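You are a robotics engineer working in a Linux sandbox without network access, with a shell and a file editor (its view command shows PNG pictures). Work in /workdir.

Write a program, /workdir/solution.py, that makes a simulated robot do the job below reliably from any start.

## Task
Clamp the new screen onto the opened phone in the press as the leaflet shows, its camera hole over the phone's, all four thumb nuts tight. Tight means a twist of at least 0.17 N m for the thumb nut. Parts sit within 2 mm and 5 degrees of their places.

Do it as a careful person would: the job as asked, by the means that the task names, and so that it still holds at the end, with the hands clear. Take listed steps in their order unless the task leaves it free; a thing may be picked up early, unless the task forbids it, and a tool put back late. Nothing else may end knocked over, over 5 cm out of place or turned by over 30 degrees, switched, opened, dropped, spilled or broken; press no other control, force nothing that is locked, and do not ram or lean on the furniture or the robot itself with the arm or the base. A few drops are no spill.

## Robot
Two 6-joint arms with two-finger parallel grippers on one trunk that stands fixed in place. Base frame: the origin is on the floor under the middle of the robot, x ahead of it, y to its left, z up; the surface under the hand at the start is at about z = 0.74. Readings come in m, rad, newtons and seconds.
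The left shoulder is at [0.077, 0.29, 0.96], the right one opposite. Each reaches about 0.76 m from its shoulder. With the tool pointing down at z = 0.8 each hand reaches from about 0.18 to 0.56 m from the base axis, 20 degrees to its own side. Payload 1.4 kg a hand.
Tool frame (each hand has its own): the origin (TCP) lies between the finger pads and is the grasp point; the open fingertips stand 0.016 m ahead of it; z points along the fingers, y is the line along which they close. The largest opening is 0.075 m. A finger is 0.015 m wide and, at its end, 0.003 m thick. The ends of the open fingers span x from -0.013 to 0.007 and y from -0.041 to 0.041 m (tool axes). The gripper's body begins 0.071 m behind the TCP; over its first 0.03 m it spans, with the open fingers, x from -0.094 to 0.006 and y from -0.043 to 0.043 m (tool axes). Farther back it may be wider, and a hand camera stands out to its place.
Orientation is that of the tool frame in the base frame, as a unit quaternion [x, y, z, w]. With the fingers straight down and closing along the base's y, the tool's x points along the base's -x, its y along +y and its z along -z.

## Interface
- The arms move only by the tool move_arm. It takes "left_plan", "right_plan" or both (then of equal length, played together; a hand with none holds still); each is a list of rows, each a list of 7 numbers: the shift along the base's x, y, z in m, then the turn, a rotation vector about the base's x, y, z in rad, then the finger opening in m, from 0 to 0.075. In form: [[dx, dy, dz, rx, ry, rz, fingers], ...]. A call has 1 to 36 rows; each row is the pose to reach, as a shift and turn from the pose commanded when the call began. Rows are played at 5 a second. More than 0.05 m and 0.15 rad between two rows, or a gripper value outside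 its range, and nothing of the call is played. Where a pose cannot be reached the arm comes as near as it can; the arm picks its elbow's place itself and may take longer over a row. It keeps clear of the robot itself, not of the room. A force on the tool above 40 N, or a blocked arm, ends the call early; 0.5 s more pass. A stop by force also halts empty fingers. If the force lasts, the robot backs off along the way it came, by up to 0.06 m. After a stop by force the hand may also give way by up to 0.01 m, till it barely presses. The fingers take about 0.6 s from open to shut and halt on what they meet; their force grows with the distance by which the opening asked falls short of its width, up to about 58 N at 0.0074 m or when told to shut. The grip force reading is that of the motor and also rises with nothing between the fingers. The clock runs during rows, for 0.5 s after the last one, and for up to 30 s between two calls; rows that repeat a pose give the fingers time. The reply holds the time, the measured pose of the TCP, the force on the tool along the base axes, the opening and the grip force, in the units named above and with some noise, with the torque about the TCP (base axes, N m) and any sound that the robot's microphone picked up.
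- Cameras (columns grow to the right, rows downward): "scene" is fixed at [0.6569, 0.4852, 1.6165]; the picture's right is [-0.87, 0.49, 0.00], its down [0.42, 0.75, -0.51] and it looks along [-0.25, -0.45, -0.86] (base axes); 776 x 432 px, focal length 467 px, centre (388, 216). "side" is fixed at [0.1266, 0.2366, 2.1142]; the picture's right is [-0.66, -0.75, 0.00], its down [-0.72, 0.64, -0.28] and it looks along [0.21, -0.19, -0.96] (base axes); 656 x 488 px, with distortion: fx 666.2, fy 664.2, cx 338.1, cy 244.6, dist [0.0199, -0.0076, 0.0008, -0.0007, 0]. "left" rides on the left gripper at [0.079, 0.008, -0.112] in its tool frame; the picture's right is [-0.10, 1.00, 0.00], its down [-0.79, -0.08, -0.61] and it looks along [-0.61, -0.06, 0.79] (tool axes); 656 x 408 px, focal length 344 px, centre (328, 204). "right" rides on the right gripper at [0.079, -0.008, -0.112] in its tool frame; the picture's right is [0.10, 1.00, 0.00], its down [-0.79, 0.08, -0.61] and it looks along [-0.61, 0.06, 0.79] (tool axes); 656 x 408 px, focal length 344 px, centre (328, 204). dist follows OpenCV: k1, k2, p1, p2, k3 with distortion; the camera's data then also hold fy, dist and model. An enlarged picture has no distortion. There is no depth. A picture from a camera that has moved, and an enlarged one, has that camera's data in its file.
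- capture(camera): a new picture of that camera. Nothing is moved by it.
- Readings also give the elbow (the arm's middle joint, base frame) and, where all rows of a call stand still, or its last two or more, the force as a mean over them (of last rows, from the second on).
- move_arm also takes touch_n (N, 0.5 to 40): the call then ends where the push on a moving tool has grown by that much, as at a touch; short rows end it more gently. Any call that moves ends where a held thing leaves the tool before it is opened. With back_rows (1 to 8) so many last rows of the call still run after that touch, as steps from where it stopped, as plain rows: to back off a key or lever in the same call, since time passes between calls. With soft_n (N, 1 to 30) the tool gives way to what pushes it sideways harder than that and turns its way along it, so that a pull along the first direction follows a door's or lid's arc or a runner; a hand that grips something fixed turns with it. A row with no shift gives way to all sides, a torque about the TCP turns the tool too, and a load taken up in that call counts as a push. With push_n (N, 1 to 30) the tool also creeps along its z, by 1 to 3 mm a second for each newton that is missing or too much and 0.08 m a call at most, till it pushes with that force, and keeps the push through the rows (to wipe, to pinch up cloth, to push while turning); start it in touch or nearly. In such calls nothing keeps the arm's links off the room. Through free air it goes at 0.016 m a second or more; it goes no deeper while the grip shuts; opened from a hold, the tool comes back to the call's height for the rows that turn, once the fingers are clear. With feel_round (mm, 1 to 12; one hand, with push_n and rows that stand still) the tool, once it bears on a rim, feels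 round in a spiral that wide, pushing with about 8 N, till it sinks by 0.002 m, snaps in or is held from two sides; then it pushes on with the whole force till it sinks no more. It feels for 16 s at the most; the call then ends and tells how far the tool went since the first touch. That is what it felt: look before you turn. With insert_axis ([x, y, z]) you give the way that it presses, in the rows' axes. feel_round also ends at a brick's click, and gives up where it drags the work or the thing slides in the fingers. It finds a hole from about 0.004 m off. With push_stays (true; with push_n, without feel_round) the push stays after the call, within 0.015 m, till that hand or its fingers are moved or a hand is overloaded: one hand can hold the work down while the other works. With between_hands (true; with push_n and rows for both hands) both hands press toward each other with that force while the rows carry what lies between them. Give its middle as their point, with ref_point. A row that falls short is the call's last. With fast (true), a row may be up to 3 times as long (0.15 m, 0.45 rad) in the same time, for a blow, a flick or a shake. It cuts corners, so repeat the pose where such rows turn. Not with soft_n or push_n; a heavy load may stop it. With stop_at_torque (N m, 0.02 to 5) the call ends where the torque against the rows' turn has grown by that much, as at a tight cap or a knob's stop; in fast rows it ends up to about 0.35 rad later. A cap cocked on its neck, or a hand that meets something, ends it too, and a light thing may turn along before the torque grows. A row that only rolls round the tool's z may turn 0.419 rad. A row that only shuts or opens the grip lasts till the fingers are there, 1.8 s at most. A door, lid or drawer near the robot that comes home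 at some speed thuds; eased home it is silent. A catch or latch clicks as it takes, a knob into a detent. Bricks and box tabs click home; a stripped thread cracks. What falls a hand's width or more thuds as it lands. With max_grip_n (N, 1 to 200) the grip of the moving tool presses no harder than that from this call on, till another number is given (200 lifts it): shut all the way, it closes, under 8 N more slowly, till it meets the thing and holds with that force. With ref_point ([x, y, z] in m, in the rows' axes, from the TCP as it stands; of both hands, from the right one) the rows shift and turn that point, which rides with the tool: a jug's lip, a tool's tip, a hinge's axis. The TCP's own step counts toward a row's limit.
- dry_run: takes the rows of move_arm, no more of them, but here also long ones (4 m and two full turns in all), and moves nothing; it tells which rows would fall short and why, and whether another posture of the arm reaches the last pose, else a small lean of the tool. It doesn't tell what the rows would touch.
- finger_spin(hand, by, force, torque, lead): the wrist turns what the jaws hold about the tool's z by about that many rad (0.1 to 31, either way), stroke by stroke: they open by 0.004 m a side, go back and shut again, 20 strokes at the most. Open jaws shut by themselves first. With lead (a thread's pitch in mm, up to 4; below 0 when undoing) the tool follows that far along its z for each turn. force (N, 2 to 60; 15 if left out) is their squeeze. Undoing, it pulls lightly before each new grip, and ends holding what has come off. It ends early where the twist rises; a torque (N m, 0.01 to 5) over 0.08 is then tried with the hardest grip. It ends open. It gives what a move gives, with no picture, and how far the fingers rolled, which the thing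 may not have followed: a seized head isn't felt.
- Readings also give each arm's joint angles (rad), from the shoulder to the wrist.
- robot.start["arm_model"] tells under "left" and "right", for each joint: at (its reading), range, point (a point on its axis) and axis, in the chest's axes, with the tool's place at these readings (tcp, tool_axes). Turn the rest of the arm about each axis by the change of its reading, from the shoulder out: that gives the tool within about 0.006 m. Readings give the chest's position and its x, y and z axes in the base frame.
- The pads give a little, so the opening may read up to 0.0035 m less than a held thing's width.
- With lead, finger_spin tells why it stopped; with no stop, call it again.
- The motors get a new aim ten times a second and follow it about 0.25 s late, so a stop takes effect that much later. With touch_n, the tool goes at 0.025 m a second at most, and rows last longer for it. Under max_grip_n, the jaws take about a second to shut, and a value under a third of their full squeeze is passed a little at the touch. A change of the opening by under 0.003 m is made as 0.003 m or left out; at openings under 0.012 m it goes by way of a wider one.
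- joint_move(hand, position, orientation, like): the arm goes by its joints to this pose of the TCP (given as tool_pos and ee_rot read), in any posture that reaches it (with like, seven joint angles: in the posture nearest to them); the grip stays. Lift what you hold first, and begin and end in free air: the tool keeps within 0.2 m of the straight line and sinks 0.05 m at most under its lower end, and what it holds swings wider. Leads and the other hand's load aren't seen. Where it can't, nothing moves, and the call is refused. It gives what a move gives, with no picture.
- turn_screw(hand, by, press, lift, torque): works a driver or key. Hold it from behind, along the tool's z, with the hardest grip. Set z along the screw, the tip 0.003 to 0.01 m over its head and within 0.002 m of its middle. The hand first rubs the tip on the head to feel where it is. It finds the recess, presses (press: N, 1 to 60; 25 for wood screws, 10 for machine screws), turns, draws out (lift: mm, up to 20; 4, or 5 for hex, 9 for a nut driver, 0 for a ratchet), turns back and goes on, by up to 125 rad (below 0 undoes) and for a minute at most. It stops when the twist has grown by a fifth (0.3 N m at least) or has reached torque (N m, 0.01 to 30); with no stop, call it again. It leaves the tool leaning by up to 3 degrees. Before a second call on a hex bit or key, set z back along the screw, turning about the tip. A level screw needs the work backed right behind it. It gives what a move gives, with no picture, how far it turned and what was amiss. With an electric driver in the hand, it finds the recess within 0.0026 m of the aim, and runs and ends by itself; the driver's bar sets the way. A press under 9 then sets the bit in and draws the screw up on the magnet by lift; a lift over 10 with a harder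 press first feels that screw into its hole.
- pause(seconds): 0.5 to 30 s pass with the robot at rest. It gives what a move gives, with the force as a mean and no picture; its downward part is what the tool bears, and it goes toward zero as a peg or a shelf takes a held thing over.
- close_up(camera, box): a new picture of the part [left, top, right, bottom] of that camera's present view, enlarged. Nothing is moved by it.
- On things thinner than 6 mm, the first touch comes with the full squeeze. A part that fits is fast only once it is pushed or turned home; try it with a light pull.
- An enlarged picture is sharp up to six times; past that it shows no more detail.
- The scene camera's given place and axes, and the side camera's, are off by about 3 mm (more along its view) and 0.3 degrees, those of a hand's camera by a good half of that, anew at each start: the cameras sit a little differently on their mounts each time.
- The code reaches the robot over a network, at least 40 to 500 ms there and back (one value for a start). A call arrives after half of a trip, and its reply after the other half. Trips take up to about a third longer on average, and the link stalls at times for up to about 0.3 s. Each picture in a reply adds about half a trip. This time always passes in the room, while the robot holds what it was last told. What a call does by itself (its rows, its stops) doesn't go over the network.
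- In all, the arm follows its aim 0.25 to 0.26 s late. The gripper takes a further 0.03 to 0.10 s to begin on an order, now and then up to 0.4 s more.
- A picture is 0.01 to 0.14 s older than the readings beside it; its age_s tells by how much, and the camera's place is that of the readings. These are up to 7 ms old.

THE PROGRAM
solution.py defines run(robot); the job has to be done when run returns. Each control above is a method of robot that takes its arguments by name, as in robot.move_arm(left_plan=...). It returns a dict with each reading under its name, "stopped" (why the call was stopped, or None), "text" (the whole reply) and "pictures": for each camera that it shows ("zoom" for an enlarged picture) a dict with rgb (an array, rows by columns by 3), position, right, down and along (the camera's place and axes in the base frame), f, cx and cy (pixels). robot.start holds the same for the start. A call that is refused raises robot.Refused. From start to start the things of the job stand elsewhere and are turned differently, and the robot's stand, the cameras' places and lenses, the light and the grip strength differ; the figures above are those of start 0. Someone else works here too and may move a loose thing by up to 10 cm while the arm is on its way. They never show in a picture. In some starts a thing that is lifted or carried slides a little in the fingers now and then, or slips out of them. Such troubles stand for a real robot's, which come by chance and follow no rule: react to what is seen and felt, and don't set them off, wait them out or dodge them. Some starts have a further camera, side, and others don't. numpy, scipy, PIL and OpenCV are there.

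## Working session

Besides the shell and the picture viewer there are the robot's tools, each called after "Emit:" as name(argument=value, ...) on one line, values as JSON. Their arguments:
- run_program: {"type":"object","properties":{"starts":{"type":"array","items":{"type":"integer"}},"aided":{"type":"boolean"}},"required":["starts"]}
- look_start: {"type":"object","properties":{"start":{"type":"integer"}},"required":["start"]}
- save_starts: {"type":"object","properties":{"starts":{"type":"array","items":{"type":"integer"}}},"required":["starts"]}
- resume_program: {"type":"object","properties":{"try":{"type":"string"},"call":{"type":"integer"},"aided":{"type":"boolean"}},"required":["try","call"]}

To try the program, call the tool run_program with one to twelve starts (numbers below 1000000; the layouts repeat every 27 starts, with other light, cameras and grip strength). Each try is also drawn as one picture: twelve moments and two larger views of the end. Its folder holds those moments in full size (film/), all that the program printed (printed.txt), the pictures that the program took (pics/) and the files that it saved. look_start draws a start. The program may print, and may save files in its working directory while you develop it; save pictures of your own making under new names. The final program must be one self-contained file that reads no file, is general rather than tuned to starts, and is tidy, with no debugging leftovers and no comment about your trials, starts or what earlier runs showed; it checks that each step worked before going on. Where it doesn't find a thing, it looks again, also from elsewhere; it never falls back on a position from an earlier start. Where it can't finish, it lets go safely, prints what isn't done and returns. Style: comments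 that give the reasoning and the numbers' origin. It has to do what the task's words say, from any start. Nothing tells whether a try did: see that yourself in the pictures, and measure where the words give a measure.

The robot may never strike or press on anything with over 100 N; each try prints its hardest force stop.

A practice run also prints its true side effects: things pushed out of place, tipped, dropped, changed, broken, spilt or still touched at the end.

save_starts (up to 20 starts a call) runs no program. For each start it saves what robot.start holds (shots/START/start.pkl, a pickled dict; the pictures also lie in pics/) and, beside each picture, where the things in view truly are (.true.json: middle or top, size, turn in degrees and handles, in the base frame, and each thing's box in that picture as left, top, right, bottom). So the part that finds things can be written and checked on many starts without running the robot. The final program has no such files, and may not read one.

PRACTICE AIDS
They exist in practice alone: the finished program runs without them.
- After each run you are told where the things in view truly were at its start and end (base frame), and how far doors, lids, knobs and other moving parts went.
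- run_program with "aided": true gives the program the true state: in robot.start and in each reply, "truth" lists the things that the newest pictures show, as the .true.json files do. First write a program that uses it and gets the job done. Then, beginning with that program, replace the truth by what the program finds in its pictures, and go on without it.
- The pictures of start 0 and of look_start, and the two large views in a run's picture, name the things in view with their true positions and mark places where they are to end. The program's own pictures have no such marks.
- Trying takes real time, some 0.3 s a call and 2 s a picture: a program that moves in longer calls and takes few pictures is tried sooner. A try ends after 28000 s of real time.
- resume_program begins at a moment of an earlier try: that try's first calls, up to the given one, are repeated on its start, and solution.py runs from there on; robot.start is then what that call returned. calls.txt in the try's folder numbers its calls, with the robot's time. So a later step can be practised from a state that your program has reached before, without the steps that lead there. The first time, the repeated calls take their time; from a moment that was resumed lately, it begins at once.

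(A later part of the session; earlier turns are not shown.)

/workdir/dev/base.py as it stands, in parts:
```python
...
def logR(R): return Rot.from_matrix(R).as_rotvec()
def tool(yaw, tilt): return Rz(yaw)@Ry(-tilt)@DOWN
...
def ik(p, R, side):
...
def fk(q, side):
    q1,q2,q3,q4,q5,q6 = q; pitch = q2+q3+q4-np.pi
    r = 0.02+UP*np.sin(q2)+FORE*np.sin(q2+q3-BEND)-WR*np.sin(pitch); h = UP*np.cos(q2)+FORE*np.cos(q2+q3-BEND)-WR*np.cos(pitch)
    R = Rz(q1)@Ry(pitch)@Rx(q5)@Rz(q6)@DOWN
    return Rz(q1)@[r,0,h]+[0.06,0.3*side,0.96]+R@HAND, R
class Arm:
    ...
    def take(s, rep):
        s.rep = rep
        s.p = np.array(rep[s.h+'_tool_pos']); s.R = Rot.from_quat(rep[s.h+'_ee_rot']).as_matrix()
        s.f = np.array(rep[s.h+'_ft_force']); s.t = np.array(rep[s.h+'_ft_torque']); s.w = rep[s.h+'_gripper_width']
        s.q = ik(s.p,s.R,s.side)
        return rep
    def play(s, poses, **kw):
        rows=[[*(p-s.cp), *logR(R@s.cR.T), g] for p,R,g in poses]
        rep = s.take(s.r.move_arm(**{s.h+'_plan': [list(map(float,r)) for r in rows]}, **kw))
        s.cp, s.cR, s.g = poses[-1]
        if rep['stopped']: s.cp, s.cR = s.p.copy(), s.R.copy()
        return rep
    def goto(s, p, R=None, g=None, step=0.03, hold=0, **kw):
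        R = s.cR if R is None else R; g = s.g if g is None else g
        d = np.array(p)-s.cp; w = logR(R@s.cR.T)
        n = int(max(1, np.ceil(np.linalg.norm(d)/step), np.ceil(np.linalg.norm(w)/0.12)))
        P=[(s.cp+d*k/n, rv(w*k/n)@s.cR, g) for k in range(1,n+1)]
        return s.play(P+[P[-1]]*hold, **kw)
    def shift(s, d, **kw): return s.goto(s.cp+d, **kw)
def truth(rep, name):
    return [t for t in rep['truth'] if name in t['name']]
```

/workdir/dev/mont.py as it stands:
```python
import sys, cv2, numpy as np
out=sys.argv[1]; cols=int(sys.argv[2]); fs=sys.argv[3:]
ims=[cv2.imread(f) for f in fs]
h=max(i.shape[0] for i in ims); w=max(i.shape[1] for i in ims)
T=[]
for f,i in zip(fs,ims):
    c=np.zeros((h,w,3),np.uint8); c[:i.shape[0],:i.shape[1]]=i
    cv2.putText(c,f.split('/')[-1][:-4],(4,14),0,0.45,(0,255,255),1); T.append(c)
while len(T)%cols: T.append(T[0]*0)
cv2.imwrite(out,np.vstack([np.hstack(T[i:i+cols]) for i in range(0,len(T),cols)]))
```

```bash
cd /workdir; cat > dev/an1.py <<'EOF'
import sys; sys.path.insert(0,'dev')
from base import *
log=pickle.load(open('runs/007_start0/log.pkl','rb'))
np.set_printoptions(precision=1)
for i,(h,qc,q,p,R,pic) in enumerate(log[:32]):
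    side=1 if h=='left' else -1
    pc,Rc=fk(qc,side)
    Rp=np.array([pic['right'],pic['down'],pic['along']]).T
    print(h,'cmd',(pc-fk(log[i//8*8][1],side)[0])*1000,'err',(p-pc)*1000,'rot',np.degrees(logR(R@Rc.T)), 'cam in tool',R.T@(pic['position']-p)*1000, np.degrees(logR(R.T@Rp)))
EOF
python3 dev/an1.py; P=runs/007_start0/pics; ls $P | grep png | sed -n '5~8p'; python3 dev/mont.py dev/m.png 2 $(ls $P/*.png | sed -n '5~8p')
```

```text
left cmd [0. 0. 0.] err [-2.3 -3.3  5.1] rot [-0.6 -0.   0.4] cam in tool [  79.     8.8 -111.8] [-28.3 -31.5  91.7]
left cmd [ -2.4   3.5 -10.5] err [ 0.1 -3.   7.1] rot [-0.3 -0.6  0.3] cam in tool [  78.8    8.4 -111.8] [-28.5 -31.3  91.8]
left cmd [ 4.7  9.1 -0.4] err [-2.4 -2.3 -0.3] rot [-0.5  0.  -0.1] cam in tool [  78.7    8.2 -112. ] [-28.4 -31.3  91.7]
left cmd [ 5.1 -8.7 10.1] err [-0.8  5.1 -8. ] rot [0.6 0.7 0.9] cam in tool [  78.7    8.4 -111.9] [-28.3 -31.5  91.8]
left cmd [ 1.7  8.3 -3. ] err [ 0.2 -4.9  4.1] rot [-0.7 -0.7 -0.8] cam in tool [  78.7    9.  -112.1] [-28.4 -31.3  91.8]
left cmd [-7.2 -4.8  3. ] err [ 0.5  2.  -6. ] rot [0.3 0.3 0. ] cam in tool [  79.     8.8 -111.9] [-28.5 -31.4  91.7]
left cmd [ 3.5 -4.  -3. ] err [-3.3  0.5  1.7] rot [-0.3  0.3 -0.2] cam in tool [  78.7    8.6 -111.8] [-28.4 -31.5  91.6]
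left cmd [5.  7.6 2.6] err [-2.9 -4.1 -4.7] rot [ 0.   0.4 -0.3] cam in tool [  78.5    9.1 -111.8] [-28.4 -31.4  91.7]
left cmd [0. 0. 0.] err [-1.2  1.4 -6.9] rot [ 0.3  1.2 -0.4] cam in tool [  79.     8.8 -111.9] [-28.4 -31.3  91.8]
left cmd [ 0.1  7.3 -9.8] err [-0.8 -1.8 -0.2] rot [ 0.1  0.4 -0.8] cam in tool [  79.     9.  -111.7] [-28.3 -31.5  91.7]
left cmd [-1.  -7.8  9.8] err [ -2.7   6.6 -12.7] rot [0.9 1.4 0.8] cam in tool [  79.5    9.2 -111.8] [-28.4 -31.5  91.8]
left cmd [-1.3 -8.2  9.6] err [ -2.    5.9 -10.7] rot [1.  1.2 0. ] cam in tool [  79.2    8.4 -112. ] [-28.4 -31.5  91.7]
left cmd [ -3.5  14.4 -12.5] err [ 1.  -4.7  6.4] rot [-1.  -0.7  0.1] cam in tool [  79.1    8.4 -111.6] [-28.4 -31.5  91.8]
left cmd [-0.9 -9.5 -3.7] err [-1.3  4.1  1.1] rot [-0.   0.   0.9] cam in tool [  79.     8.8 -112.2] [-28.3 -31.4  91.8]
left cmd [-2.5  3.3  2.9] err [-2.8 -2.7 -6.1] rot [ 0.7  0.4 -0.7] cam in tool [  78.3    9.3 -111. ] [-28.5 -31.2  91.6]
left cmd [ 1.3 -4.7  9.7] err [-2.1  2.3 -7.6] rot [-0.1  1.2  0.5] cam in tool [  79.2    8.6 -111.8] [-28.4 -31.5  91.7]
left cmd [0. 0. 0.] err [-1.1 -1.5  3.6] rot [-0.  -0.7  0.2] cam in tool [  78.9    8.9 -112. ] [-28.3 -31.5  91.8]
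left cmd [ 2.  -8.  -2.6] err [-1.2  1.3  4.9] rot [ 0.3 -0.2  0.6] cam in tool [  79.     8.7 -112. ] [-28.4 -31.4  91.8]
left cmd [-1.2 -4.8  7.6] err [ 1.5  0.6 -4.5] rot [-0.3  0.2 -0.1] cam in tool [  79.     8.6 -111.8] [-28.4 -31.3  91.9]
left cmd [6.5 6.5 8.2] err [-2.1 -1.1 -4.4] rot [0.2 0.7 0.3] cam in tool [  78.7    8.8 -111.5] [-28.4 -31.4  91.7]
left cmd [-5.  -3.6 -7.5] err [1.6 2.5 3.9] rot [-0.3 -0.4  0.2] cam in tool [  78.6    8.8 -112. ] [-28.3 -31.4  91.8]
left cmd [-0.2 -3.3  7.9] err [-2.8  2.2 -7.2] rot [ 0.4  0.9 -0.2] cam in tool [  78.7    8.8 -112. ] [-28.4 -31.4  91.8]
left cmd [ 0.9  4.7 -9.3] err [ 0.6 -1.9  6.8] rot [-0.4 -0.8  0.2] cam in tool [  78.8    8.9 -111.7] [-28.4 -31.2  91.8]
left cmd [ 2.9  8.6 -8.3] err [-0.8 -1.4  4.3] rot [-0.6 -0.3  0.4] cam in tool [  78.7    8.8 -111.5] [-28.4 -31.6  91.8]
left cmd [0. 0. 0.] err [-3.4 -0.3 -6.7] rot [0.9 0.9 0.3] cam in tool [  79.4    9.  -112.1] [-28.3 -31.4  91.8]
left cmd [-0.1  7.4 -8. ] err [-1.1 -1.3 -1.8] rot [ 0.3  0.5 -0.4] cam in tool [  79.4    8.6 -111.9] [-28.4 -31.4  91.8]
left cmd [-4.  10.  -9.3] err [ 1.6 -3.3 -0.8] rot [-0.5 -0.3  0.1] cam in tool [  79.7    8.6 -111.8] [-28.5 -31.3  91.6]
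left cmd [ 0.2 -4.2  3.4] err [-2.4  2.3 -8.6] rot [ 0.7  1.1 -0.3] cam in tool [  79.6    8.9 -112. ] [-28.4 -31.5  91.7]
left cmd [ 5.8  5.7 -4.3] err [-4.4 -0.9 -1. ] rot [ 0.1  0.5 -0.7] cam in tool [  79.3    9.1 -112. ] [-28.6 -31.4  91.8]
left cmd [-0.5  5.9 -8.3] err [ 1.5 -0.9  2.8] rot [ 0.3 -0.4  0.2] cam in tool [  79.7    8.8 -111.6] [-28.5 -31.5  91.8]
left cmd [ -0.2 -10.    9.7] err [ -3.1   5.8 -13.1] rot [0.8 1.3 0.7] cam in tool [  79.5    8.7 -111.8] [-28.4 -31.5  91.8]
left cmd [-2.1  5.5  4.2] err [-0.4 -1.9 -5.8] rot [ 0.4  0.3 -0.7] cam in tool [  79.8    8.8 -112. ] [-28.4 -31.5  91.8]
003_left.png
024_left.png
045_left.png
066_left.png
088_left.png
110_right.png
131_right.png
152_right.png
```

View /workdir/dev/m.png

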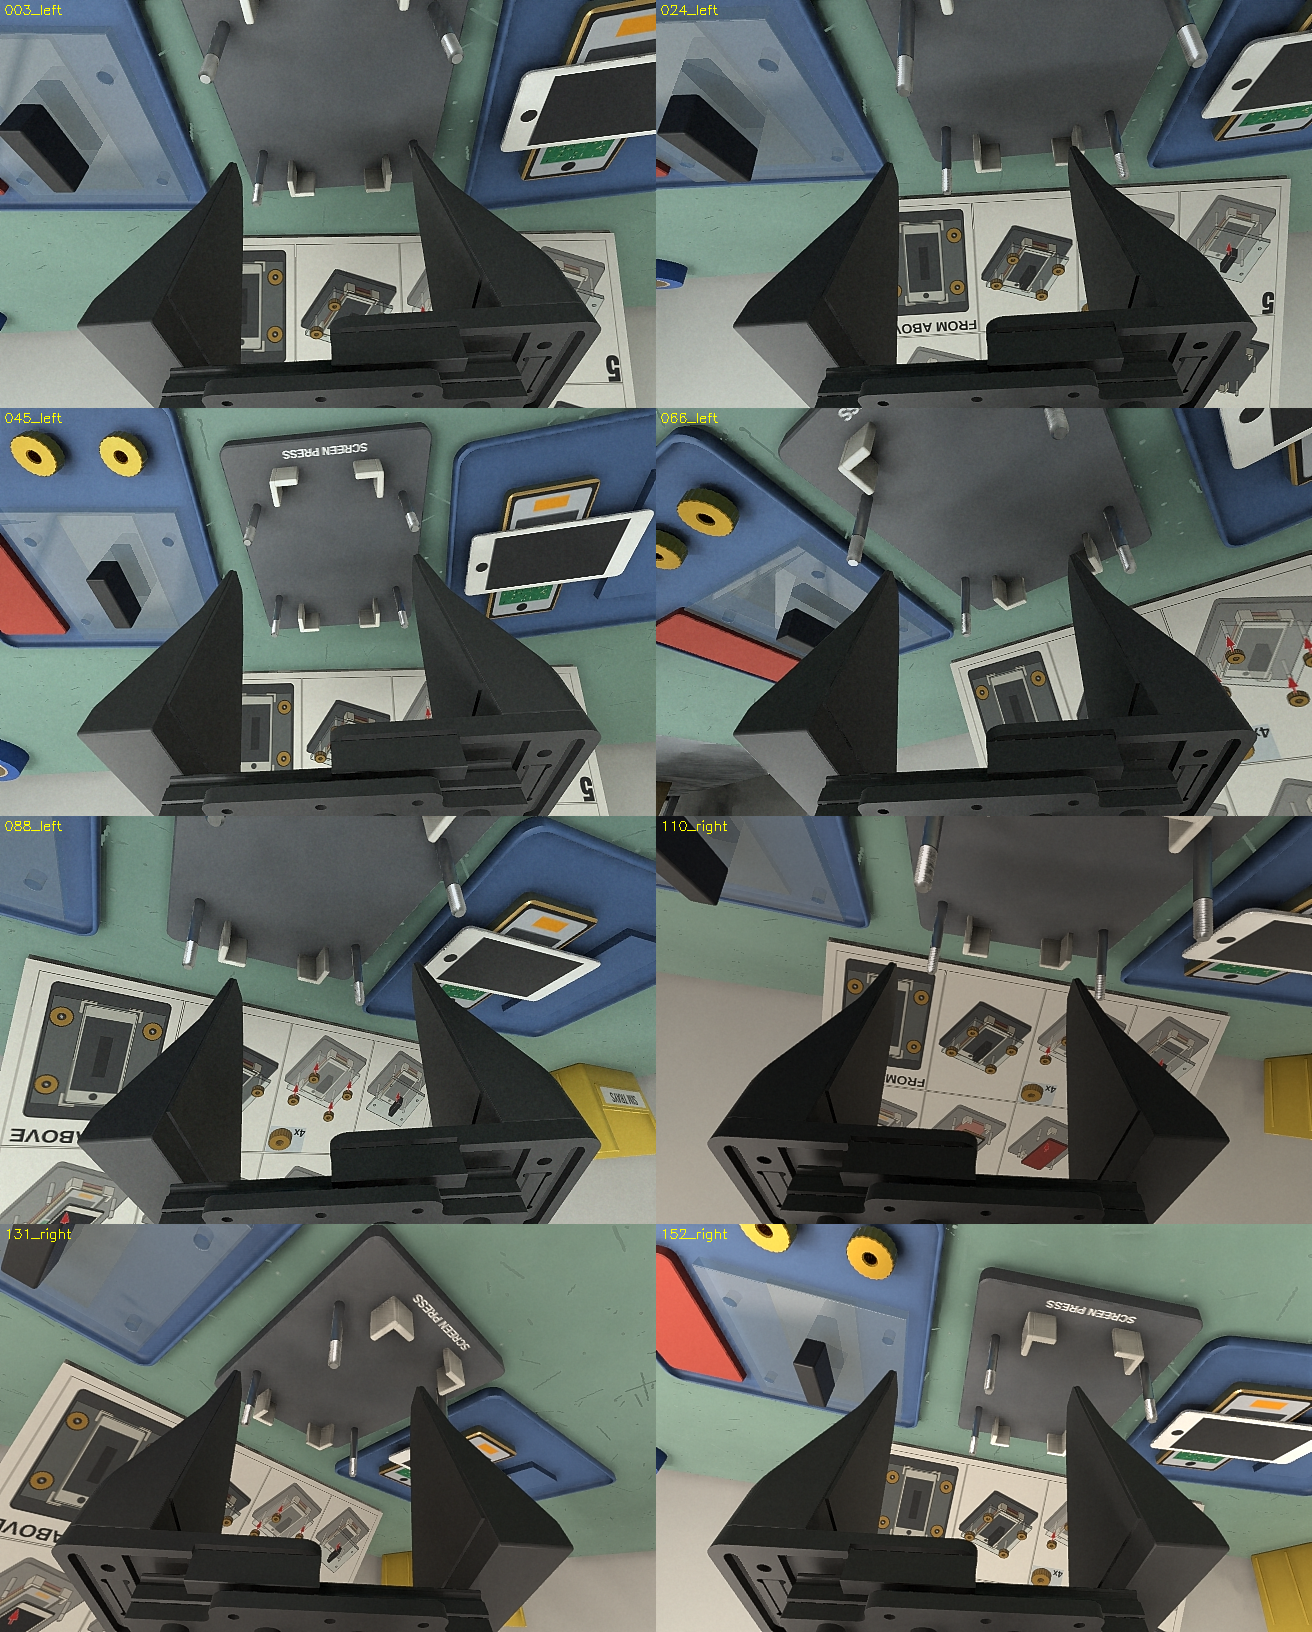

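```bash
cd /workdir; cat dev/base.py > solution.py; cat >> solution.py <<'EOF'
def run(robot):
    np.set_printoptions(precision=1)
    L = Arm(robot,'left'); Rr = Arm(robot,'right')
    rng=np.random.default_rng(0); A=L
    p=np.array((0.50,0.06,0.85)); R=tool(0,np.radians(28)); q0=ik(p,R,A.side)
    def rep(tag,qc):
        pc,Rc=fk(qc,A.side); print(tag,'err',(A.p-pc)*1000,'rot',np.degrees(logR(A.R@Rc.T)),'q',(A.q-qc)*1000)
    A.goto(p,R,hold=2); rep('arrive',q0)
    for k in range(6):
        A.take(robot.pause(seconds=0.5 if k<3 else 4)); rep('pause',q0)
    for k in range(3):
        A.goto(p,R); rep('same',q0)
    B=np.array([8,18,12,10,10,10])*1e-3*np.array([1,1,-1,1,1,1])
    for mode in (1,2):
      for k in range(5):
        qc=q0+rng.uniform(-0.003,0.003,6)
        P=[]
        for i,a in enumerate(np.linspace(1.5,0,12)):
            P+=[(*fk(qc+B*a*(-1)**i,A.side),A.g)]*mode
        A.play(P); rep('dither%d'%mode,qc)
    # slow ramp in each joint
    for j in range(5):
        qc=q0.copy(); out=[]
        for d in [4]*7+[-4]*12+[4]*5:
            qc[j]+=d*1e-3*(1.5 if j==1 else 1); A.play([(*fk(qc,A.side),A.g)]); out.append(((qc-q0)[j]*1000,*((A.q-q0)*1000)))
        print('joint',j); print(np.array(out).T)
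EOF
```

```text
(no output)
```

Emit:
run_program(starts=[0], aided=true)

```text
start 0: the program ran to its end; ended at 180 s after 140 calls; force stops 0; side effects: none; picture: runs/008_start0/film.png
truly, at the start (base frame, m): red press pad middle [0.515, -0.192, 0.748], turned -95.0 degrees; gold opened phone middle [0.535, 0.25, 0.748], turned -84.0 degrees; white-rimmed screen middle [0.53, 0.26, 0.754], turned -175.0 degrees; clear press plate middle [0.525, -0.085, 0.762], turned -95.0 degrees; thumb nut middle [0.426, -0.033, 0.751], turned -95.0 degrees; thumb nut middle [0.421, -0.085, 0.751], turned -95.0 degrees; thumb nut middle [0.416, -0.137, 0.751], turned -95.0 degrees; thumb nut middle [0.411, -0.188, 0.751], turned -95.0 degrees; screen press bed middle [0.51, 0.09, 0.769], turned -90.0 degrees; blue parts tray middle [0.53, 0.296, 0.745], turned -84.0 degrees; blue parts tray middle [0.497, -0.118, 0.745], turned -95.0 degrees
truly, at the end (base frame, m): red press pad middle [0.515, -0.192, 0.748], turned -95.0 degrees; gold opened phone middle [0.535, 0.25, 0.748], turned -84.0 degrees; white-rimmed screen middle [0.53, 0.26, 0.754], turned -175.0 degrees; clear press plate middle [0.525, -0.085, 0.762], turned -95.0 degrees; thumb nut middle [0.426, -0.033, 0.751], turned -95.0 degrees; thumb nut middle [0.421, -0.085, 0.751], turned -95.0 degrees; thumb nut middle [0.416, -0.137, 0.751], turned -95.0 degrees; thumb nut middle [0.411, -0.188, 0.751], turned -95.0 degrees; screen press bed middle [0.51, 0.09, 0.769], turned -90.0 degrees; blue parts tray middle [0.497, -0.118, 0.745], turned -95.0 degrees; blue parts tray middle [0.53, 0.296, 0.745], turned -84.0 degrees; screen press leaflet middle [0.777, 0.136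, 0.873], turned -94.0 degrees
5  -6.5  -6.9  -0.7  -2.2  -2.5  -0.6   1.1  -0.4   0.2   3.3  -0.4  -0.7  -2.3  -2.9  -4.5  -0.3  -0.1  -6.9  -5.9  -9.   -3.4]
 [ -2.8  -3.8  -2.9  -3.   -1.7  -1.5  -4.2  -4.2  -1.7  -2.2  -1.4  -1.9  -3.1  -2.6  -3.   -1.7  -1.7  -2.2  -2.9  -2.8  -3.6  -3.1  -4.2  -4.6]
 [ -0.4  -0.1   0.4  -1.1   1.1   1.8  -1.1  -1.1   0.8   0.4  -0.2   1.3  -0.3   0.    1.1   0.9   0.9  -0.2   0.4   0.6   0.5   0.6  -0.5  -0.7]]
joint 3
[[  4.    8.   12.   16.   20.   24.   28.   24.   20.   16.   12.    8.    4.    0.   -4.   -8.  -12.  -16.  -20.  -16.  -12.   -8.   -4.    0. ]
 [ -0.2   0.1  -0.1  -0.1  -0.2  -0.   -0.8  -0.5  -0.5  -1.3  -0.7  -0.4  -1.3  -0.9  -0.3  -0.1  -0.3  -0.5  -1.4  -0.9  -1.1  -1.   -0.5   0.1]
 [ -8.7  -6.8  -6.7  -7.1  -7.9  -8.2  -7.7  -8.3  -6.3  -8.   -7.8  -5.8  -5.7  -6.5  -6.9  -6.3  -7.4  -6.3  -6.1  -6.7  -6.   -5.9  -6.1  -6.2]
 [  1.1   0.9   1.9   2.5   4.4   4.6   4.8   3.3   0.    3.6   2.9  -0.4  -1.   -0.6   0.9  -0.4   1.3   0.2  -0.1   0.3  -0.4   0.4   0.4   0.7]
 [ -6.6  -3.8  -1.8  -0.4  13.6  13.8  21.4  23.4  21.9  17.3  18.   11.5  12.2   0.7  -0.6   0.1 -12.4 -11.3 -11.2 -12.1 -10.9 -11.8 -11.6  -5.8]
 [ -3.6  -3.8  -3.1  -4.5  -3.5  -3.6  -0.8  -1.   -1.8  -2.7  -2.5  -3.1  -2.7  -2.8  -3.1  -3.2  -3.   -1.2  -1.3  -3.2  -0.9  -1.   -1.2  -2.5]
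 [ -0.8  -0.5  -0.   -1.6   0.2   0.    1.2   1.    0.8  -0.6   0.8  -0.3   0.6   0.7   0.2  -0.1   0.7   0.6  -0.5  -0.8   1.2   1.    0.6   1.1]]
joint 4
[[  4.    8.   12.   16.   20.   24.   28.   24.   20.   16.   12.    8.    4.    0.   -4.   -8.  -12.  -16.  -20.  -16.  -12.   -8.   -4.    0. ]
 [ -1.1  -0.7   0.5  -0.3  -0.4   1.3   0.3  -0.9  -1.7  -1.   -1.6  -0.2  -1.3  -0.4  -3.9   1.1  -0.8  -1.4  -1.7  -0.4  -0.7  -0.4   0.1   0.7]
 [ -6.6  -7.   -6.6  -6.5  -6.9  -6.7  -6.4  -7.5  -7.6  -5.4  -5.6  -7.   -7.1  -5.5  -6.   -5.1  -5.6  -6.5  -6.1  -6.2  -6.3  -5.5  -5.   -5.9]
 [  1.4   2.1   1.3   1.5   2.5   2.1   1.9   4.1   4.1  -0.3   0.1   3.4   3.6   0.7   3.    1.5   1.7   2.8   3.5   3.6   3.8   2.3   1.3   3.1]
 [ -6.9  -7.3  -6.9  -7.   -7.6  -6.6  -6.5  -8.4  -8.2  -3.4  -3.5  -7.1  -6.9  -5.1  -7.2  -6.1  -6.2  -6.7  -7.6  -7.9  -7.9  -6.1  -4.8  -7. ]
 [  0.2   0.    4.3   4.6  14.   15.5  15.9  14.2  14.6  15.1  15.3  11.1  11.5   8.6   7.9   0.5  -0.4  -4.9  -9.8 -10.3 -10.2  -8.2  -6.7  -9.1]
 [ -0.5  -0.9  -0.9  -0.2  -0.2  -0.    0.9   0.3   1.    0.6   1.1   0.5   1.5   1.4   2.8  -0.4   1.7   1.1   0.5  -0.7  -0.4   1.    0.3  -2. ]]
```

```bash
cd /workdir; R=$(ls -d runs/* | tail -1); head -44 $R/printed.txt
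```

```text
arrive err [-3.2  2.1  2.9] rot [-0.6  0.3  0.4] q [  4.1 -17.9  17.6   2.3  -9.2   8.5]
pause err [-3.2  2.1  2.9] rot [-0.6  0.3  0.4] q [  4.1 -17.9  17.6   2.3  -9.2   8.5]
pause err [-3.2  2.   2.9] rot [-0.7  0.3  0.3] q [  4.5 -18.7  19.1   0.3 -11.5   6.4]
pause err [-3.2  1.9  2.9] rot [-0.7  0.3  0.3] q [  4.3 -18.5  18.7   0.5 -11.5   6.5]
pause err [-3.   1.7  3. ] rot [-0.7  0.3  0.3] q [  4.2 -17.5  16.6   1.7 -11.4   6.7]
pause err [-2.8  1.6  3.1] rot [-0.7  0.3  0.3] q [  4.2 -16.8  14.9   2.6 -11.4   6.7]
pause err [-2.7  1.4  3.1] rot [-0.7  0.3  0.3] q [  3.9 -16.   13.6   3.2 -11.3   6.9]
same err [-2.7  1.4  3.1] rot [-0.7  0.3  0.3] q [  3.9 -16.   13.6   3.2 -11.3   6.9]
same err [-2.7  1.4  3.1] rot [-0.7  0.3  0.3] q [  3.9 -16.   13.6   3.2 -11.3   6.9]
same err [-2.7  1.3  3.1] rot [-0.7  0.3  0.3] q [  3.7 -15.8  13.2   3.4 -11.2   7.1]
dither1 err [-0.8 -0.1 -2.5] rot [ 0.2  0.3 -0.1] q [-0.9  5.   0.4 -0.2 -0.4 -0.9]
dither1 err [-0.9  0.7 -1.4] rot [ 0.2  0.2 -0. ] q [-0.2  1.3  2.6  0.5  1.1 -1.1]
dither1 err [-1.5  0.7 -2.4] rot [0.2 0.2 0.1] q [-0.7  0.6  7.6 -3.1  1.6  1.8]
dither1 err [-1.7  0.7 -2.4] rot [ 0.2  0.3 -0.2] q [-0.6  0.2  7.9 -2.9 -1.  -3.3]
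dither1 err [-0.5 -0.  -2.7] rot [ 0.   0.1 -0.1] q [-0.4  3.2  4.9 -6.  -0.6 -0.4]
dither2 err [-0.3  0.7 -1.5] rot [ 0.   0.1 -0. ] q [ 1.1  0.4  5.3 -4.9 -0.9 -1. ]
dither2 err [-0.8  0.5 -1.1] rot [0.1 0.2 0.1] q [ 0.1  0.4  3.2 -0.4  0.2  1.8]
dither2 err [ 0.   0.8 -1.5] rot [0.  0.  0.1] q [ 1.3  1.2  3.9 -4.   0.3  0. ]
dither2 err [ 0.1  0.2 -0.4] rot [-0.1 -0.1  0.1] q [ 0.5 -0.9  3.4 -3.8  0.   2.2]
dither2 err [-0.2  0.6 -0.7] rot [0.1 0.1 0. ] q [ 0.8  0.6  1.2 -0.1  0.1 -0.8]
joint 0
[[  4.    8.   12.   16.   20.   24.   28.   24.   20.   16.   12.    8.    4.    0.   -4.   -8.  -12.  -16.  -20.  -16.  -12.   -8.   -4.    0. ]
 [  2.2   4.8   6.1  10.3  15.5  20.3  24.7  23.2  21.5  20.1  18.1  14.2   8.7   2.5  -0.8  -4.3  -6.7 -10.8 -14.5 -13.3 -10.4  -8.8  -7.3  -3.2]
 [  0.2   0.2  -1.4  -1.4  -1.6  -0.9  -2.2  -2.1  -2.7  -0.9  -0.2  -0.4  -2.2  -0.6  -0.5  -2.3  -1.   -1.1  -1.   -1.4  -0.9  -0.4  -1.4  -0.7]
 [ -1.2  -2.2   2.3   2.8   4.    3.2   4.9   4.4   5.6   3.1   1.5   1.8   4.9   0.8   1.6   4.8   1.5   3.5   1.6   2.3   2.3   1.9   2.8   1.9]
 [  5.1   5.9  -3.9  -4.8  -5.6  -4.9  -5.9  -5.4  -6.7  -4.2  -3.   -3.7  -6.1  -2.4  -3.   -6.1  -1.8  -4.4  -2.   -2.3  -3.5  -4.   -3.8  -3.1]
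 [ -1.1  -1.7  -0.6  -1.5  -1.1  -0.1  -1.1  -0.9  -2.3  -3.1  -2.7  -3.6  -1.3   0.8  -2.9  -1.9  -1.8  -3.1  -2.   -2.   -3.2  -3.9  -3.7  -2.8]
 [ -1.4  -1.9  -2.2  -2.2  -3.3  -2.   -2.1  -2.8  -2.9  -3.1  -3.3  -3.4  -2.7   1.1   1.2  -1.9   0.8  -1.1   0.3   1.2  -1.5  -3.   -0.5  -0.6]]
joint 1
[[  6.   12.   18.   24.   30.   36.   42.   36.   30.   24.   18.   12.    6.    0.   -6.  -12.  -18.  -24.  -30.  -24.  -18.  -12.   -6.    0. ]
 [ -3.8  -3.4  -2.6  -3.3  -3.7  -3.2  -2.6  -2.9  -2.7  -2.4  -2.2  -2.1  -4.   -3.1  -2.8  -2.7  -2.3  -2.   -2.   -2.4  -2.4  -1.7  -1.7  -1.9]
 [ -0.1  -1.8   0.9   5.3  17.7  22.5  29.6  29.6  28.3  28.2  28.3  27.3  24.6  19.7  14.3   9.1   3.7  -1.   -8.7  -9.1  -8.9  -9.5  -8.9  -6.9]
 [  1.1   5.1   2.5   3.7   5.2   3.2   4.9   4.3   5.7   5.4   3.3   3.8   1.6   1.9   1.3   1.6   1.5  -1.6  -0.9   0.1   0.6   1.7   2.7  -0.7]
 [  3.1  -4.9  -2.3  -3.2   0.6   2.2  -0.4  -1.4  -1.3  -1.3   1.    1.3   1.9   1.2   1.9   0.8   0.6   3.3   3.2   0.8  -0.2  -1.6  -3.2   1.2]
 [ -1.2  -2.3  -2.5  -2.3  -0.8  -1.1  -3.   -2.   -1.7  -2.2  -1.9  -2.3  -0.8  -2.4  -2.6  -1.2  -2.3  -2.1  -2.8  -1.   -1.5  -3.1  -3.1  -2.8]
 [  0.4   1.7  -0.8   0.4   0.7   0.9  -0.6  -0.8   1.1  -1.2   0.6  -1.5   1.6   2.4  -0.6   0.3   1.5   0.5  -0.3   1.6  -0.4   1.2   1.2  -0.3]]
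joint 2
[[  4.    8.   12.   16.   20.   24.   28.   24.   20.   16.   12.    8.    4.    0.   -4.   -8.  -12.  -16.  -20.  -16.  -12.   -8.   -4.    0. ]
 [ -1.9  -1.7  -2.1  -1.7  -1.7  -2.9  -1.7  -1.7  -2.   -2.3  -2.1  -4.2  -0.4  -1.4  -0.7  -1.5  -1.5  -1.3  -0.1  -0.3  -0.3  -0.2  -0.7   0.1]
 [ -7.6  -9.2  -9.1 -10.1  -9.4  -8.7  -9.7  -9.6  -8.6  -7.9  -7.9  -9.2  -7.9  -6.8  -7.6  -8.1  -7.9  -8.6  -6.3  -6.1  -8.   -6.3  -7.9  -7.3]
 [  3.    7.2   7.7  21.9  24.6  30.3  31.3  31.5  29.4  20.   19.7  15.   10.    8.3   6.3   2.3   2.8  -2.6 -12.3 -12.7  -6.6  -6.2   0.1  -1.8]
 [ -1.8  -2.8  -0.5  -6.5  -6.9  -0.7  -2.2  -2.5  -0.6   1.1  -0.4   0.2   3.3  -0.4  -0.7  -2.3  -2.9  -4.5  -0.3  -0.1  -6.9  -5.9  -9.   -3.4]
 [ -2.8  -3.8  -2.9  -3.   -1.7  -1.5  -4.2  -4.2  -1.7  -2.2  -1.4  -1.9  -3.1  -2.6  -3.   -1.7  -1.7  -2.2  -2.9  -2.8  -3.6  -3.1  -4.2  -4.6]
 [ -0.4  -0.1   0.4  -1.1   1.1   1.8  -1.1  -1.1   0.8   0.4  -0.2   1.3  -0.3   0.    1.1   0.9   0.9  -0.2   0.4   0.6   0.5   0.6  -0.5  -0.7]]
```

```bash
cd /workdir; cat >> dev/base.py <<'EOF'
BAND=np.array([8,18,-12,10,10,10])*1e-3
def dither(A,p,R,amp=1.3,n=10,g=None):
    qc=ik(p,R,A.side); P=[]; g=A.g if g is None else g
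    for i,a in enumerate(np.linspace(amp,0,n)):
        P+=[(*fk(qc+BAND*a*(-1)**i,A.side),g)]*2
    return A.play(P)
def settle(A,p,R,tol=0.0006,tries=3):
    p=np.array(p,float); c=p.copy()
    for k in range(tries):
        dither(A,c,R)
        e=p-A.p
        if np.linalg.norm(e)<tol: break
        c=c+0.7*e
    return np.linalg.norm(e)
def nearest(rep,name,p):
    return min(truth(rep,name),key=lambda t:np.linalg.norm(np.array(t['centre'])-p))
def last(rep): return [l for l in rep['text'].split('\n') if not l.startswith(('left_','right_','chest','time_s')) and 'joints allow' not in l]
EOF
cat dev/base.py > solution.py; cat >> solution.py <<'EOF'
def run(robot):
    L = Arm(robot,'left'); Rr = Arm(robot,'right'); A=L
    def look(tag, zoom=True):
        r=robot.close_up(camera='left',box=[228,90,428,215]) if zoom else robot.capture(camera='left')
        r2=robot.capture(camera='scene')
        t=nearest({'truth':r2['truth']+r['truth']},'nut',A.p); print(tag,A.p,A.w,A.f,A.t,t['centre'],t['yaw'],t['tilt'],t['foot_top_z'],last(A.rep)); return t
    R=tool(np.radians(-20),np.radians(18))
    n=np.array([0.426,-0.033,0.754]); z=R[:,2]
    A.goto(n-0.010*z+[0,0,0.05],R,g=0.04); settle(A,n-0.010*z+[0,0,0.02],R); look('above')
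    A.goto(n-0.010*z,R,step=0.005); settle(A,n-0.010*z,R,tries=1); look('at')
    A.goto(A.cp,g=0.0,hold=1,max_grip_n=25); look('gripped')
    A.shift([0,0,0.07]); t=look('lifted')
    s=np.array([0.468,0.14,0.798+0.0075+0.008])
    A.goto(s-0.01*z+[0,0,0.01]); p=s-0.01*z
    for k in range(3):
        settle(A,p,R); t=look('over'); e=s-t['centre']
        if np.abs(e).max()<0.0009: break
        p=p+e
    for k in range(5):
        p=p-[0,0,0.003]; dither(A,p,R,amp=0.9,n=6); look('down')
    A.goto(A.cp,g=0.04,hold=1); look('open')
    A.shift([0,0,0.04]); look('up')
EOF
```

```text
(no output)
```

Emit:
run_program(starts=[0], aided=true)

```text
start 0: the program ran to its end; ended at 100 s after 53 calls; force stops 0; side effects: none; picture: runs/009_start0/film.png
truly, at the start (base frame, m): red press pad middle [0.515, -0.192, 0.748], turned -95.0 degrees; gold opened phone middle [0.535, 0.25, 0.748], turned -84.0 degrees; white-rimmed screen middle [0.53, 0.26, 0.754], turned -175.0 degrees; clear press plate middle [0.525, -0.085, 0.762], turned -95.0 degrees; thumb nut middle [0.426, -0.033, 0.751], turned -95.0 degrees; thumb nut middle [0.421, -0.085, 0.751], turned -95.0 degrees; thumb nut middle [0.416, -0.137, 0.751], turned -95.0 degrees; thumb nut middle [0.411, -0.188, 0.751], turned -95.0 degrees; screen press bed middle [0.51, 0.09, 0.769], turned -90.0 degrees; blue parts tray middle [0.53, 0.296, 0.745], turned -84.0 degrees; blue parts tray middle [0.497, -0.118, 0.745], turned -95.0 degrees
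truly, at the end (base frame, m): red press pad middle [0.515, -0.192, 0.748], turned -95.0 degrees; gold opened phone middle [0.535, 0.25, 0.748], turned -84.0 degrees; white-rimmed screen middle [0.53, 0.26, 0.754], turned -175.0 degrees; clear press plate middle [0.525, -0.085, 0.762], turned -95.0 degrees; thumb nut middle [0.468, 0.14, 0.799], turned -94.0 degrees; thumb nut middle [0.421, -0.085, 0.751], turned -95.0 degrees; thumb nut middle [0.416, -0.137, 0.751], turned -95.0 degrees; thumb nut middle [0.411, -0.188, 0.751], turned -95.0 degrees; screen press bed middle [0.51, 0.09, 0.769], turned -90.0 degrees; blue parts tray middle [0.53, 0.296, 0.745], turned -84.0 degrees; blue parts tray middle [0.497, -0.118, 0.745], turned -95.0 degrees; screen press leaflet middle [0.777, 0.136, 0.873], turned -94.0 degrees
above [ 0.4256 -0.0328  0.7865] 0.04 [-1.  -0.3 -0.1] [-0.02  0.   -0.03] [0.426, -0.033, 0.751] -95.0 0 [0.744, 0.759] []
at [ 0.4227 -0.0313  0.7632] 0.04 [-0.3  0.7  0.4] [-0.01  0.    0.01] [0.426, -0.033, 0.751] -95.0 0 [0.744, 0.759] []
gripped [ 0.423  -0.0312  0.7634] 0.0227 [0.  0.3 0.7] [-0.02 -0.04  0.  ] [0.426, -0.031, 0.752] -94.0 0 [0.744, 0.759] []
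lifted [ 0.4213 -0.0295  0.8226] 0.0227 [-0.2  0.  -0.9] [ 0.   -0.02 -0.02] [0.424, -0.029, 0.81] -94.0 1 [0.803, 0.818] []
over [0.4643 0.1417 0.8215] 0.0227 [ 0.2  0.5 -0.3] [ 0.03 -0.01 -0.01] [0.467, 0.142, 0.812] -94.0 0 [0.804, 0.819] []
over [0.4646 0.1383 0.8238] 0.0227 [-0.1 -0.1  0. ] [ 0.   -0.02 -0.01] [0.467, 0.138, 0.814] -94.0 0 [0.806, 0.822] []
over [0.4688 0.1404 0.8258] 0.0227 [-0.5  0.  -0.8] [ 0.04 -0.01  0.  ] [0.472, 0.14, 0.816] -94.0 0 [0.809, 0.824] []
down [0.4622 0.1414 0.8158] 0.0227 [ 0.   0.6 -0.3] [ 0.04  0.01 -0.05] [0.465, 0.141, 0.806] -94.0 0 [0.798, 0.814] []
down [0.4639 0.1409 0.8142] 0.0227 [0.1 0.2 0.4] [-0.02 -0.01 -0.03] [0.467, 0.14, 0.805] -94.0 1 [0.797, 0.812] []
down [0.4643 0.1403 0.8124] 0.0227 [-0.4  0.1  0.1] [ 0.   -0.04 -0.02] [0.467, 0.14, 0.803] -94.0 1 [0.795, 0.811] []
down [0.4646 0.1401 0.8088] 0.0227 [ 0.5  0.6 -1.5] [-0.11 -0.02 -0.02] [0.468, 0.14, 0.799] -94.0 0 [0.792, 0.807] []
down [0.4648 0.1405 0.8086] 0.0227 [-0.9  0.3  0.5] [-0.04 -0.06  0.  ] [0.468, 0.14, 0.799] -94.0 0 [0.792, 0.807] []
open [0.4646 0.1401 0.8086] 0.0398 [-0.4  1.1 -0.7] [-0.01 -0.04  0.  ] [0.468, 0.14, 0.799] -94.0 0 [0.792, 0.807] []
up [0.4606 0.1427 0.8378] 0.0398 [ 0.   0.2 -0.9] [-0.01 -0.06 -0.01] [0.468, 0.14, 0.799] -94.0 0 [0.792, 0.807] []
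```

```bash
cd /workdir; R=$(ls -d runs/* | tail -1); cat $R/printed.txt; tail -3 $R/calls.txt; python3 dev/mont.py dev/m.png 3 $(ls $R/pics/*zoom.png | sed -n '2p;4p;6p;9p;11p;13p')
```

```text
above [ 0.4256 -0.0328  0.7865] 0.04 [-1.  -0.3 -0.1] [-0.02  0.   -0.03] [0.426, -0.033, 0.751] -95.0 0 [0.744, 0.759] []
at [ 0.4227 -0.0313  0.7632] 0.04 [-0.3  0.7  0.4] [-0.01  0.    0.01] [0.426, -0.033, 0.751] -95.0 0 [0.744, 0.759] []
gripped [ 0.423  -0.0312  0.7634] 0.0227 [0.  0.3 0.7] [-0.02 -0.04  0.  ] [0.426, -0.031, 0.752] -94.0 0 [0.744, 0.759] []
lifted [ 0.4213 -0.0295  0.8226] 0.0227 [-0.2  0.  -0.9] [ 0.   -0.02 -0.02] [0.424, -0.029, 0.81] -94.0 1 [0.803, 0.818] []
over [0.4643 0.1417 0.8215] 0.0227 [ 0.2  0.5 -0.3] [ 0.03 -0.01 -0.01] [0.467, 0.142, 0.812] -94.0 0 [0.804, 0.819] []
over [0.4646 0.1383 0.8238] 0.0227 [-0.1 -0.1  0. ] [ 0.   -0.02 -0.01] [0.467, 0.138, 0.814] -94.0 0 [0.806, 0.822] []
over [0.4688 0.1404 0.8258] 0.0227 [-0.5  0.  -0.8] [ 0.04 -0.01  0.  ] [0.472, 0.14, 0.816] -94.0 0 [0.809, 0.824] []
down [0.4622 0.1414 0.8158] 0.0227 [ 0.   0.6 -0.3] [ 0.04  0.01 -0.05] [0.465, 0.141, 0.806] -94.0 0 [0.798, 0.814] []
down [0.4639 0.1409 0.8142] 0.0227 [0.1 0.2 0.4] [-0.02 -0.01 -0.03] [0.467, 0.14, 0.805] -94.0 1 [0.797, 0.812] []
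down [0.4643 0.1403 0.8124] 0.0227 [-0.4  0.1  0.1] [ 0.   -0.04 -0.02] [0.467, 0.14, 0.803] -94.0 1 [0.795, 0.811] []
down [0.4646 0.1401 0.8088] 0.0227 [ 0.5  0.6 -1.5] [-0.11 -0.02 -0.02] [0.468, 0.14, 0.799] -94.0 0 [0.792, 0.807] []
down [0.4648 0.1405 0.8086] 0.0227 [-0.9  0.3  0.5] [-0.04 -0.06  0.  ] [0.468, 0.14, 0.799] -94.0 0 [0.792, 0.807] []
open [0.4646 0.1401 0.8086] 0.0398 [-0.4  1.1 -0.7] [-0.01 -0.04  0.  ] [0.468, 0.14, 0.799] -94.0 0 [0.792, 0.807] []
up [0.4606 0.1427 0.8378] 0.0398 [ 0.   0.2 -0.9] [-0.01 -0.06 -0.01] [0.468, 0.14, 0.799] -94.0 0 [0.792, 0.807] []
51 98.8 s move_arm
52 99.0 s close_up
53 99.3 s capture
```

View /workdir/dev/m.png

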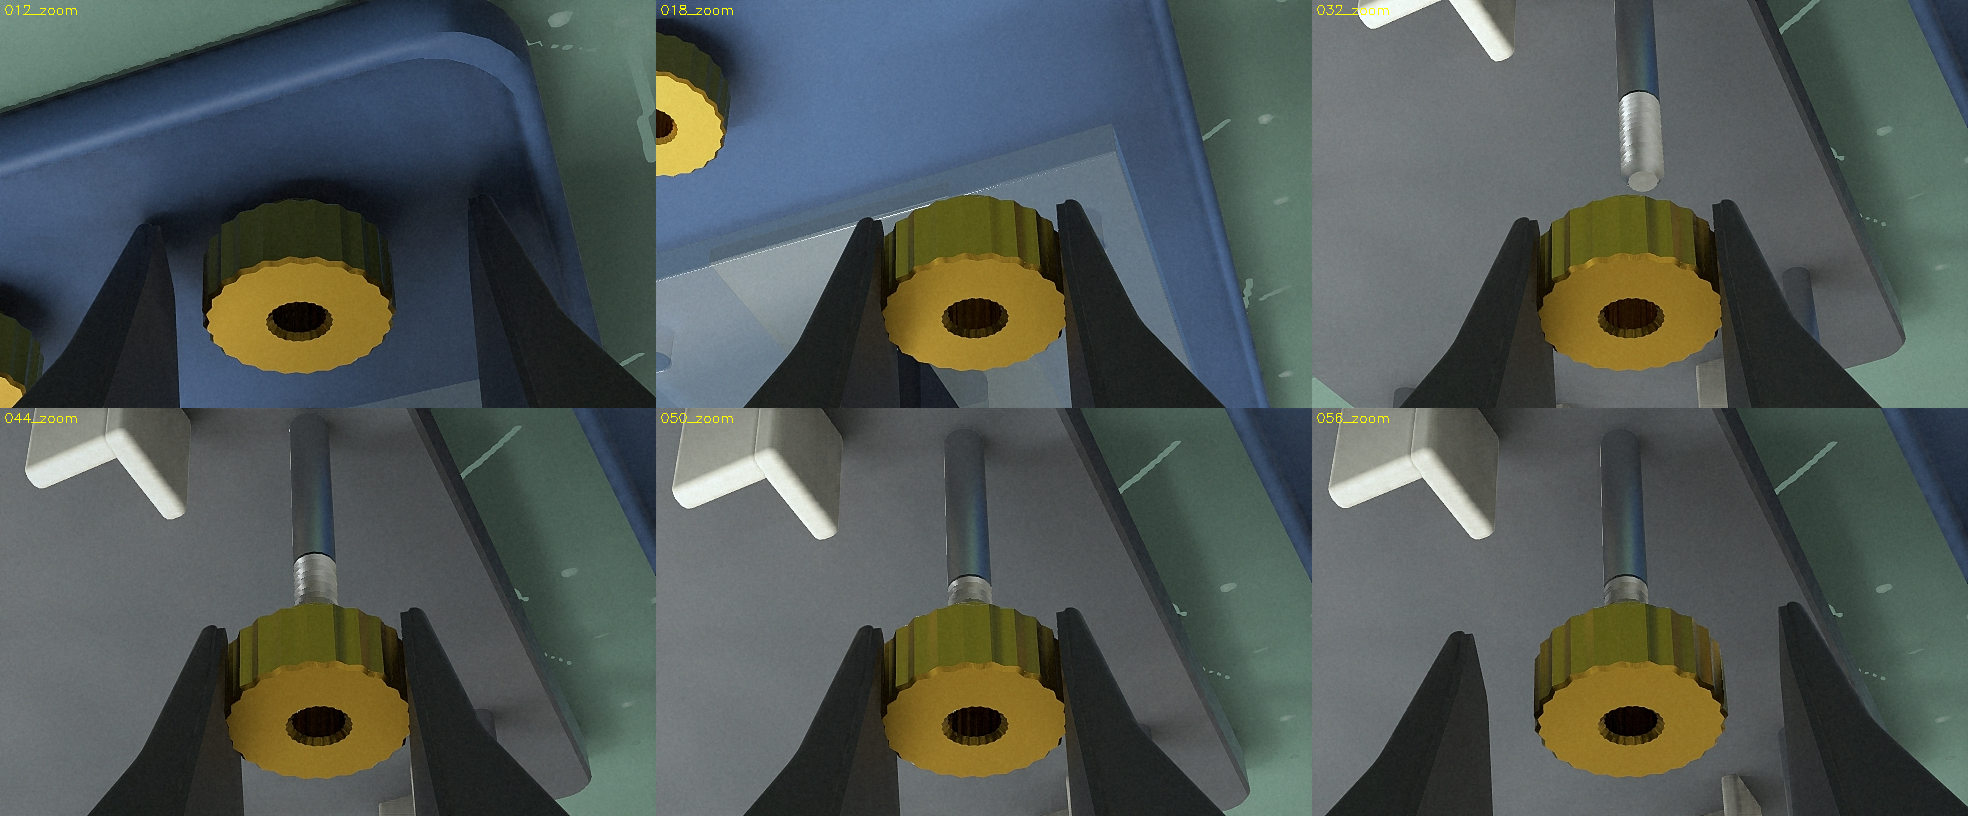

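```bash
cd /workdir; cat dev/base.py > solution.py; cat >> solution.py <<'EOF'
def run(robot):
    L = Arm(robot,'left'); A=L; A.g=0.04
    def look(tag, zoom=False):
        r=robot.close_up(camera='left',box=[228,90,428,215])
        t=nearest(r,'nut',A.p); print(tag,A.p,round(np.degrees(logR(A.R@tool(0,tilt).T)[2]),1),A.w,A.f,A.t,t['centre'],t['yaw'],t['tilt'],t['foot_top_z'],last(A.rep)); return t
    dither(A,A.cp,A.cR); A.cp,A.cR=A.p.copy(),A.R.copy()
    tilt=np.radians(30); n=np.array([0.468,0.14,0.802])
    def pose(yaw):
        R=tool(yaw,tilt); return n-0.010*R[:,2],R
    y0,y1=np.radians(25),np.radians(-75)
    p,R=pose(y0); A.goto(p+[0,0,0.03],R); A.goto(p,R,step=0.01); dither(A,p,R); look('at')
    for k in range(26):
        ys=np.linspace(y0,y1,14)
        P=[(*pose(y0),0.0)]+[(*pose(y),0.0) for y in ys]+[(*pose(y1),0.0)]
        A.play(P,max_grip_n=15); t=look('turned')
        n[2]=t['centre'][2]+0.003
        P=[(*pose(y1),0.036)]+[(*pose(y),0.036) for y in ys[::-1]]
        A.play(P)
EOF
```

```text
(no output)
```

Emit:
resume_program(try="009_start0", call=53, aided=true)

```text
start 0: the program crashed; ended at 318 s after 74 calls; force stops 0; side effects: none; picture: runs/010_start0/film.png
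truly, at the start (base frame, m): red press pad middle [0.515, -0.192, 0.748], turned -95.0 degrees; gold opened phone middle [0.535, 0.25, 0.748], turned -84.0 degrees; white-rimmed screen middle [0.53, 0.26, 0.754], turned -175.0 degrees; clear press plate middle [0.525, -0.085, 0.762], turned -95.0 degrees; thumb nut middle [0.426, -0.033, 0.751], turned -95.0 degrees; thumb nut middle [0.421, -0.085, 0.751], turned -95.0 degrees; thumb nut middle [0.416, -0.137, 0.751], turned -95.0 degrees; thumb nut middle [0.411, -0.188, 0.751], turned -95.0 degrees; screen press bed middle [0.51, 0.09, 0.769], turned -90.0 degrees; blue parts tray middle [0.53, 0.296, 0.745], turned -84.0 degrees; blue parts tray middle [0.497, -0.118, 0.745], turned -95.0 degrees
truly, at the end (base frame, m): red press pad middle [0.515, -0.192, 0.748], turned -95.0 degrees; gold opened phone middle [0.535, 0.25, 0.748], turned -84.0 degrees; white-rimmed screen middle [0.53, 0.26, 0.754], turned -175.0 degrees; clear press plate middle [0.525, -0.085, 0.762], turned -95.0 degrees; thumb nut middle [0.468, 0.14, 0.793], turned -82.0 degrees; thumb nut middle [0.421, -0.085, 0.751], turned -95.0 degrees; thumb nut middle [0.416, -0.137, 0.751], turned -95.0 degrees; thumb nut middle [0.411, -0.188, 0.751], turned -95.0 degrees; screen press bed middle [0.51, 0.09, 0.769], turned -90.0 degrees; blue parts tray middle [0.53, 0.296, 0.745], turned -84.0 degrees; blue parts tray middle [0.497, -0.118, 0.745], turned -95.0 degrees; screen press leaflet middle [0.777, 0.136, 0.873], turned -94.0 degrees
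5] -74.5 0.0229 [-0.7 -0.8  0.5] [-0.01  0.04  0.02] [0.468, 0.14, 0.796] -94.0 0 [0.789, 0.804] []
turned [0.4681 0.1434 0.8121] -74.5 0.0232 [-1.1 -0.3  0.5] [-0.02  0.    0.05] [0.468, 0.14, 0.796] 167.0 0 [0.788, 0.804] []
turned [0.468  0.1438 0.8114] -74.5 0.023 [-0.6 -0.1 -0.4] [ 0.   -0.05  0.03] [0.468, 0.14, 0.796] 66.0 0 [0.788, 0.803] []
turned [0.4679 0.1438 0.812 ] -74.5 0.0229 [ 0.4 -0.5 -0.3] [-0.01  0.01  0.02] [0.468, 0.14, 0.795] -30.0 0 [0.788, 0.803] []
turned [0.4681 0.1429 0.811 ] -74.7 0.023 [-0.4 -1.2  0.2] [ 0.01 -0.05  0.02] [0.468, 0.14, 0.795] -128.0 0 [0.788, 0.803] []
turned [0.468  0.1427 0.8112] -74.4 0.0232 [-0.8 -0.2  0.9] [0.03 0.03 0.  ] [0.468, 0.14, 0.795] 133.0 0 [0.787, 0.802] []
turned [0.468  0.1439 0.8103] -74.5 0.0229 [-0.9 -0.3  0.2] [-0.02  0.03  0.04] [0.468, 0.14, 0.795] 32.0 0 [0.787, 0.802] []
turned [0.4681 0.1429 0.8099] -74.5 0.023 [-0.3 -0.6  0.4] [-0.04  0.04  0.06] [0.468, 0.14, 0.794] -64.0 0 [0.787, 0.802] []
turned [0.4676 0.1437 0.81  ] -74.5 0.0232 [ 0.5 -1.5 -0.1] [ 0.02 -0.05  0.06] [0.468, 0.14, 0.794] -162.0 0 [0.787, 0.802] []
turned [0.4679 0.1433 0.8097] -74.5 0.023 [-0.6 -0.9  0.3] [0.02 0.01 0.06] [0.468, 0.14, 0.794] 97.0 0 [0.786, 0.801] []
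turned [0.4681 0.1432 0.81  ] -74.7 0.0229 [-0.9  0.3 -1.1] [-0.06  0.03  0.02] [0.468, 0.14, 0.794] 0.0 0 [0.786, 0.801] []
turned [0.4672 0.1454 0.8097] -73.5 0.023 [-1.2  0.5  0.3] [-0.02  0.02  0.1 ] [0.468, 0.14, 0.793] -82.0 0 [0.786, 0.801] []
turned [0.4741 0.1319 0.8177] -58.0 0.0 [-0.1  0.5  0.5] [-0.03 -0.01 -0.02] [0.468, 0.14, 0.793] -82.0 0 [0.786, 0.801] ['stopped in row 13 (left hand): the held thing left the tool; the commanded pose is now the measured one']
Traceback (most recent call last):
  File "solution.py", line 87, in run
    A.play(P)
    ~~~~~~^^^
  File "solution.py", line 40, in play
    rep = s.take(s.r.move_arm(**{s.h+'_plan': [list(map(float,r)) for r in rows]}, **kw))
                 ~~~~~~~~~~~~^^^^^^^^^^^^^^^^^^^^^^^^^^^^^^^^^^^^^^^^^^^^^^^^^^^^^^^^^^^
Refused: row 1 steps farther than a row can; nothing moved
```

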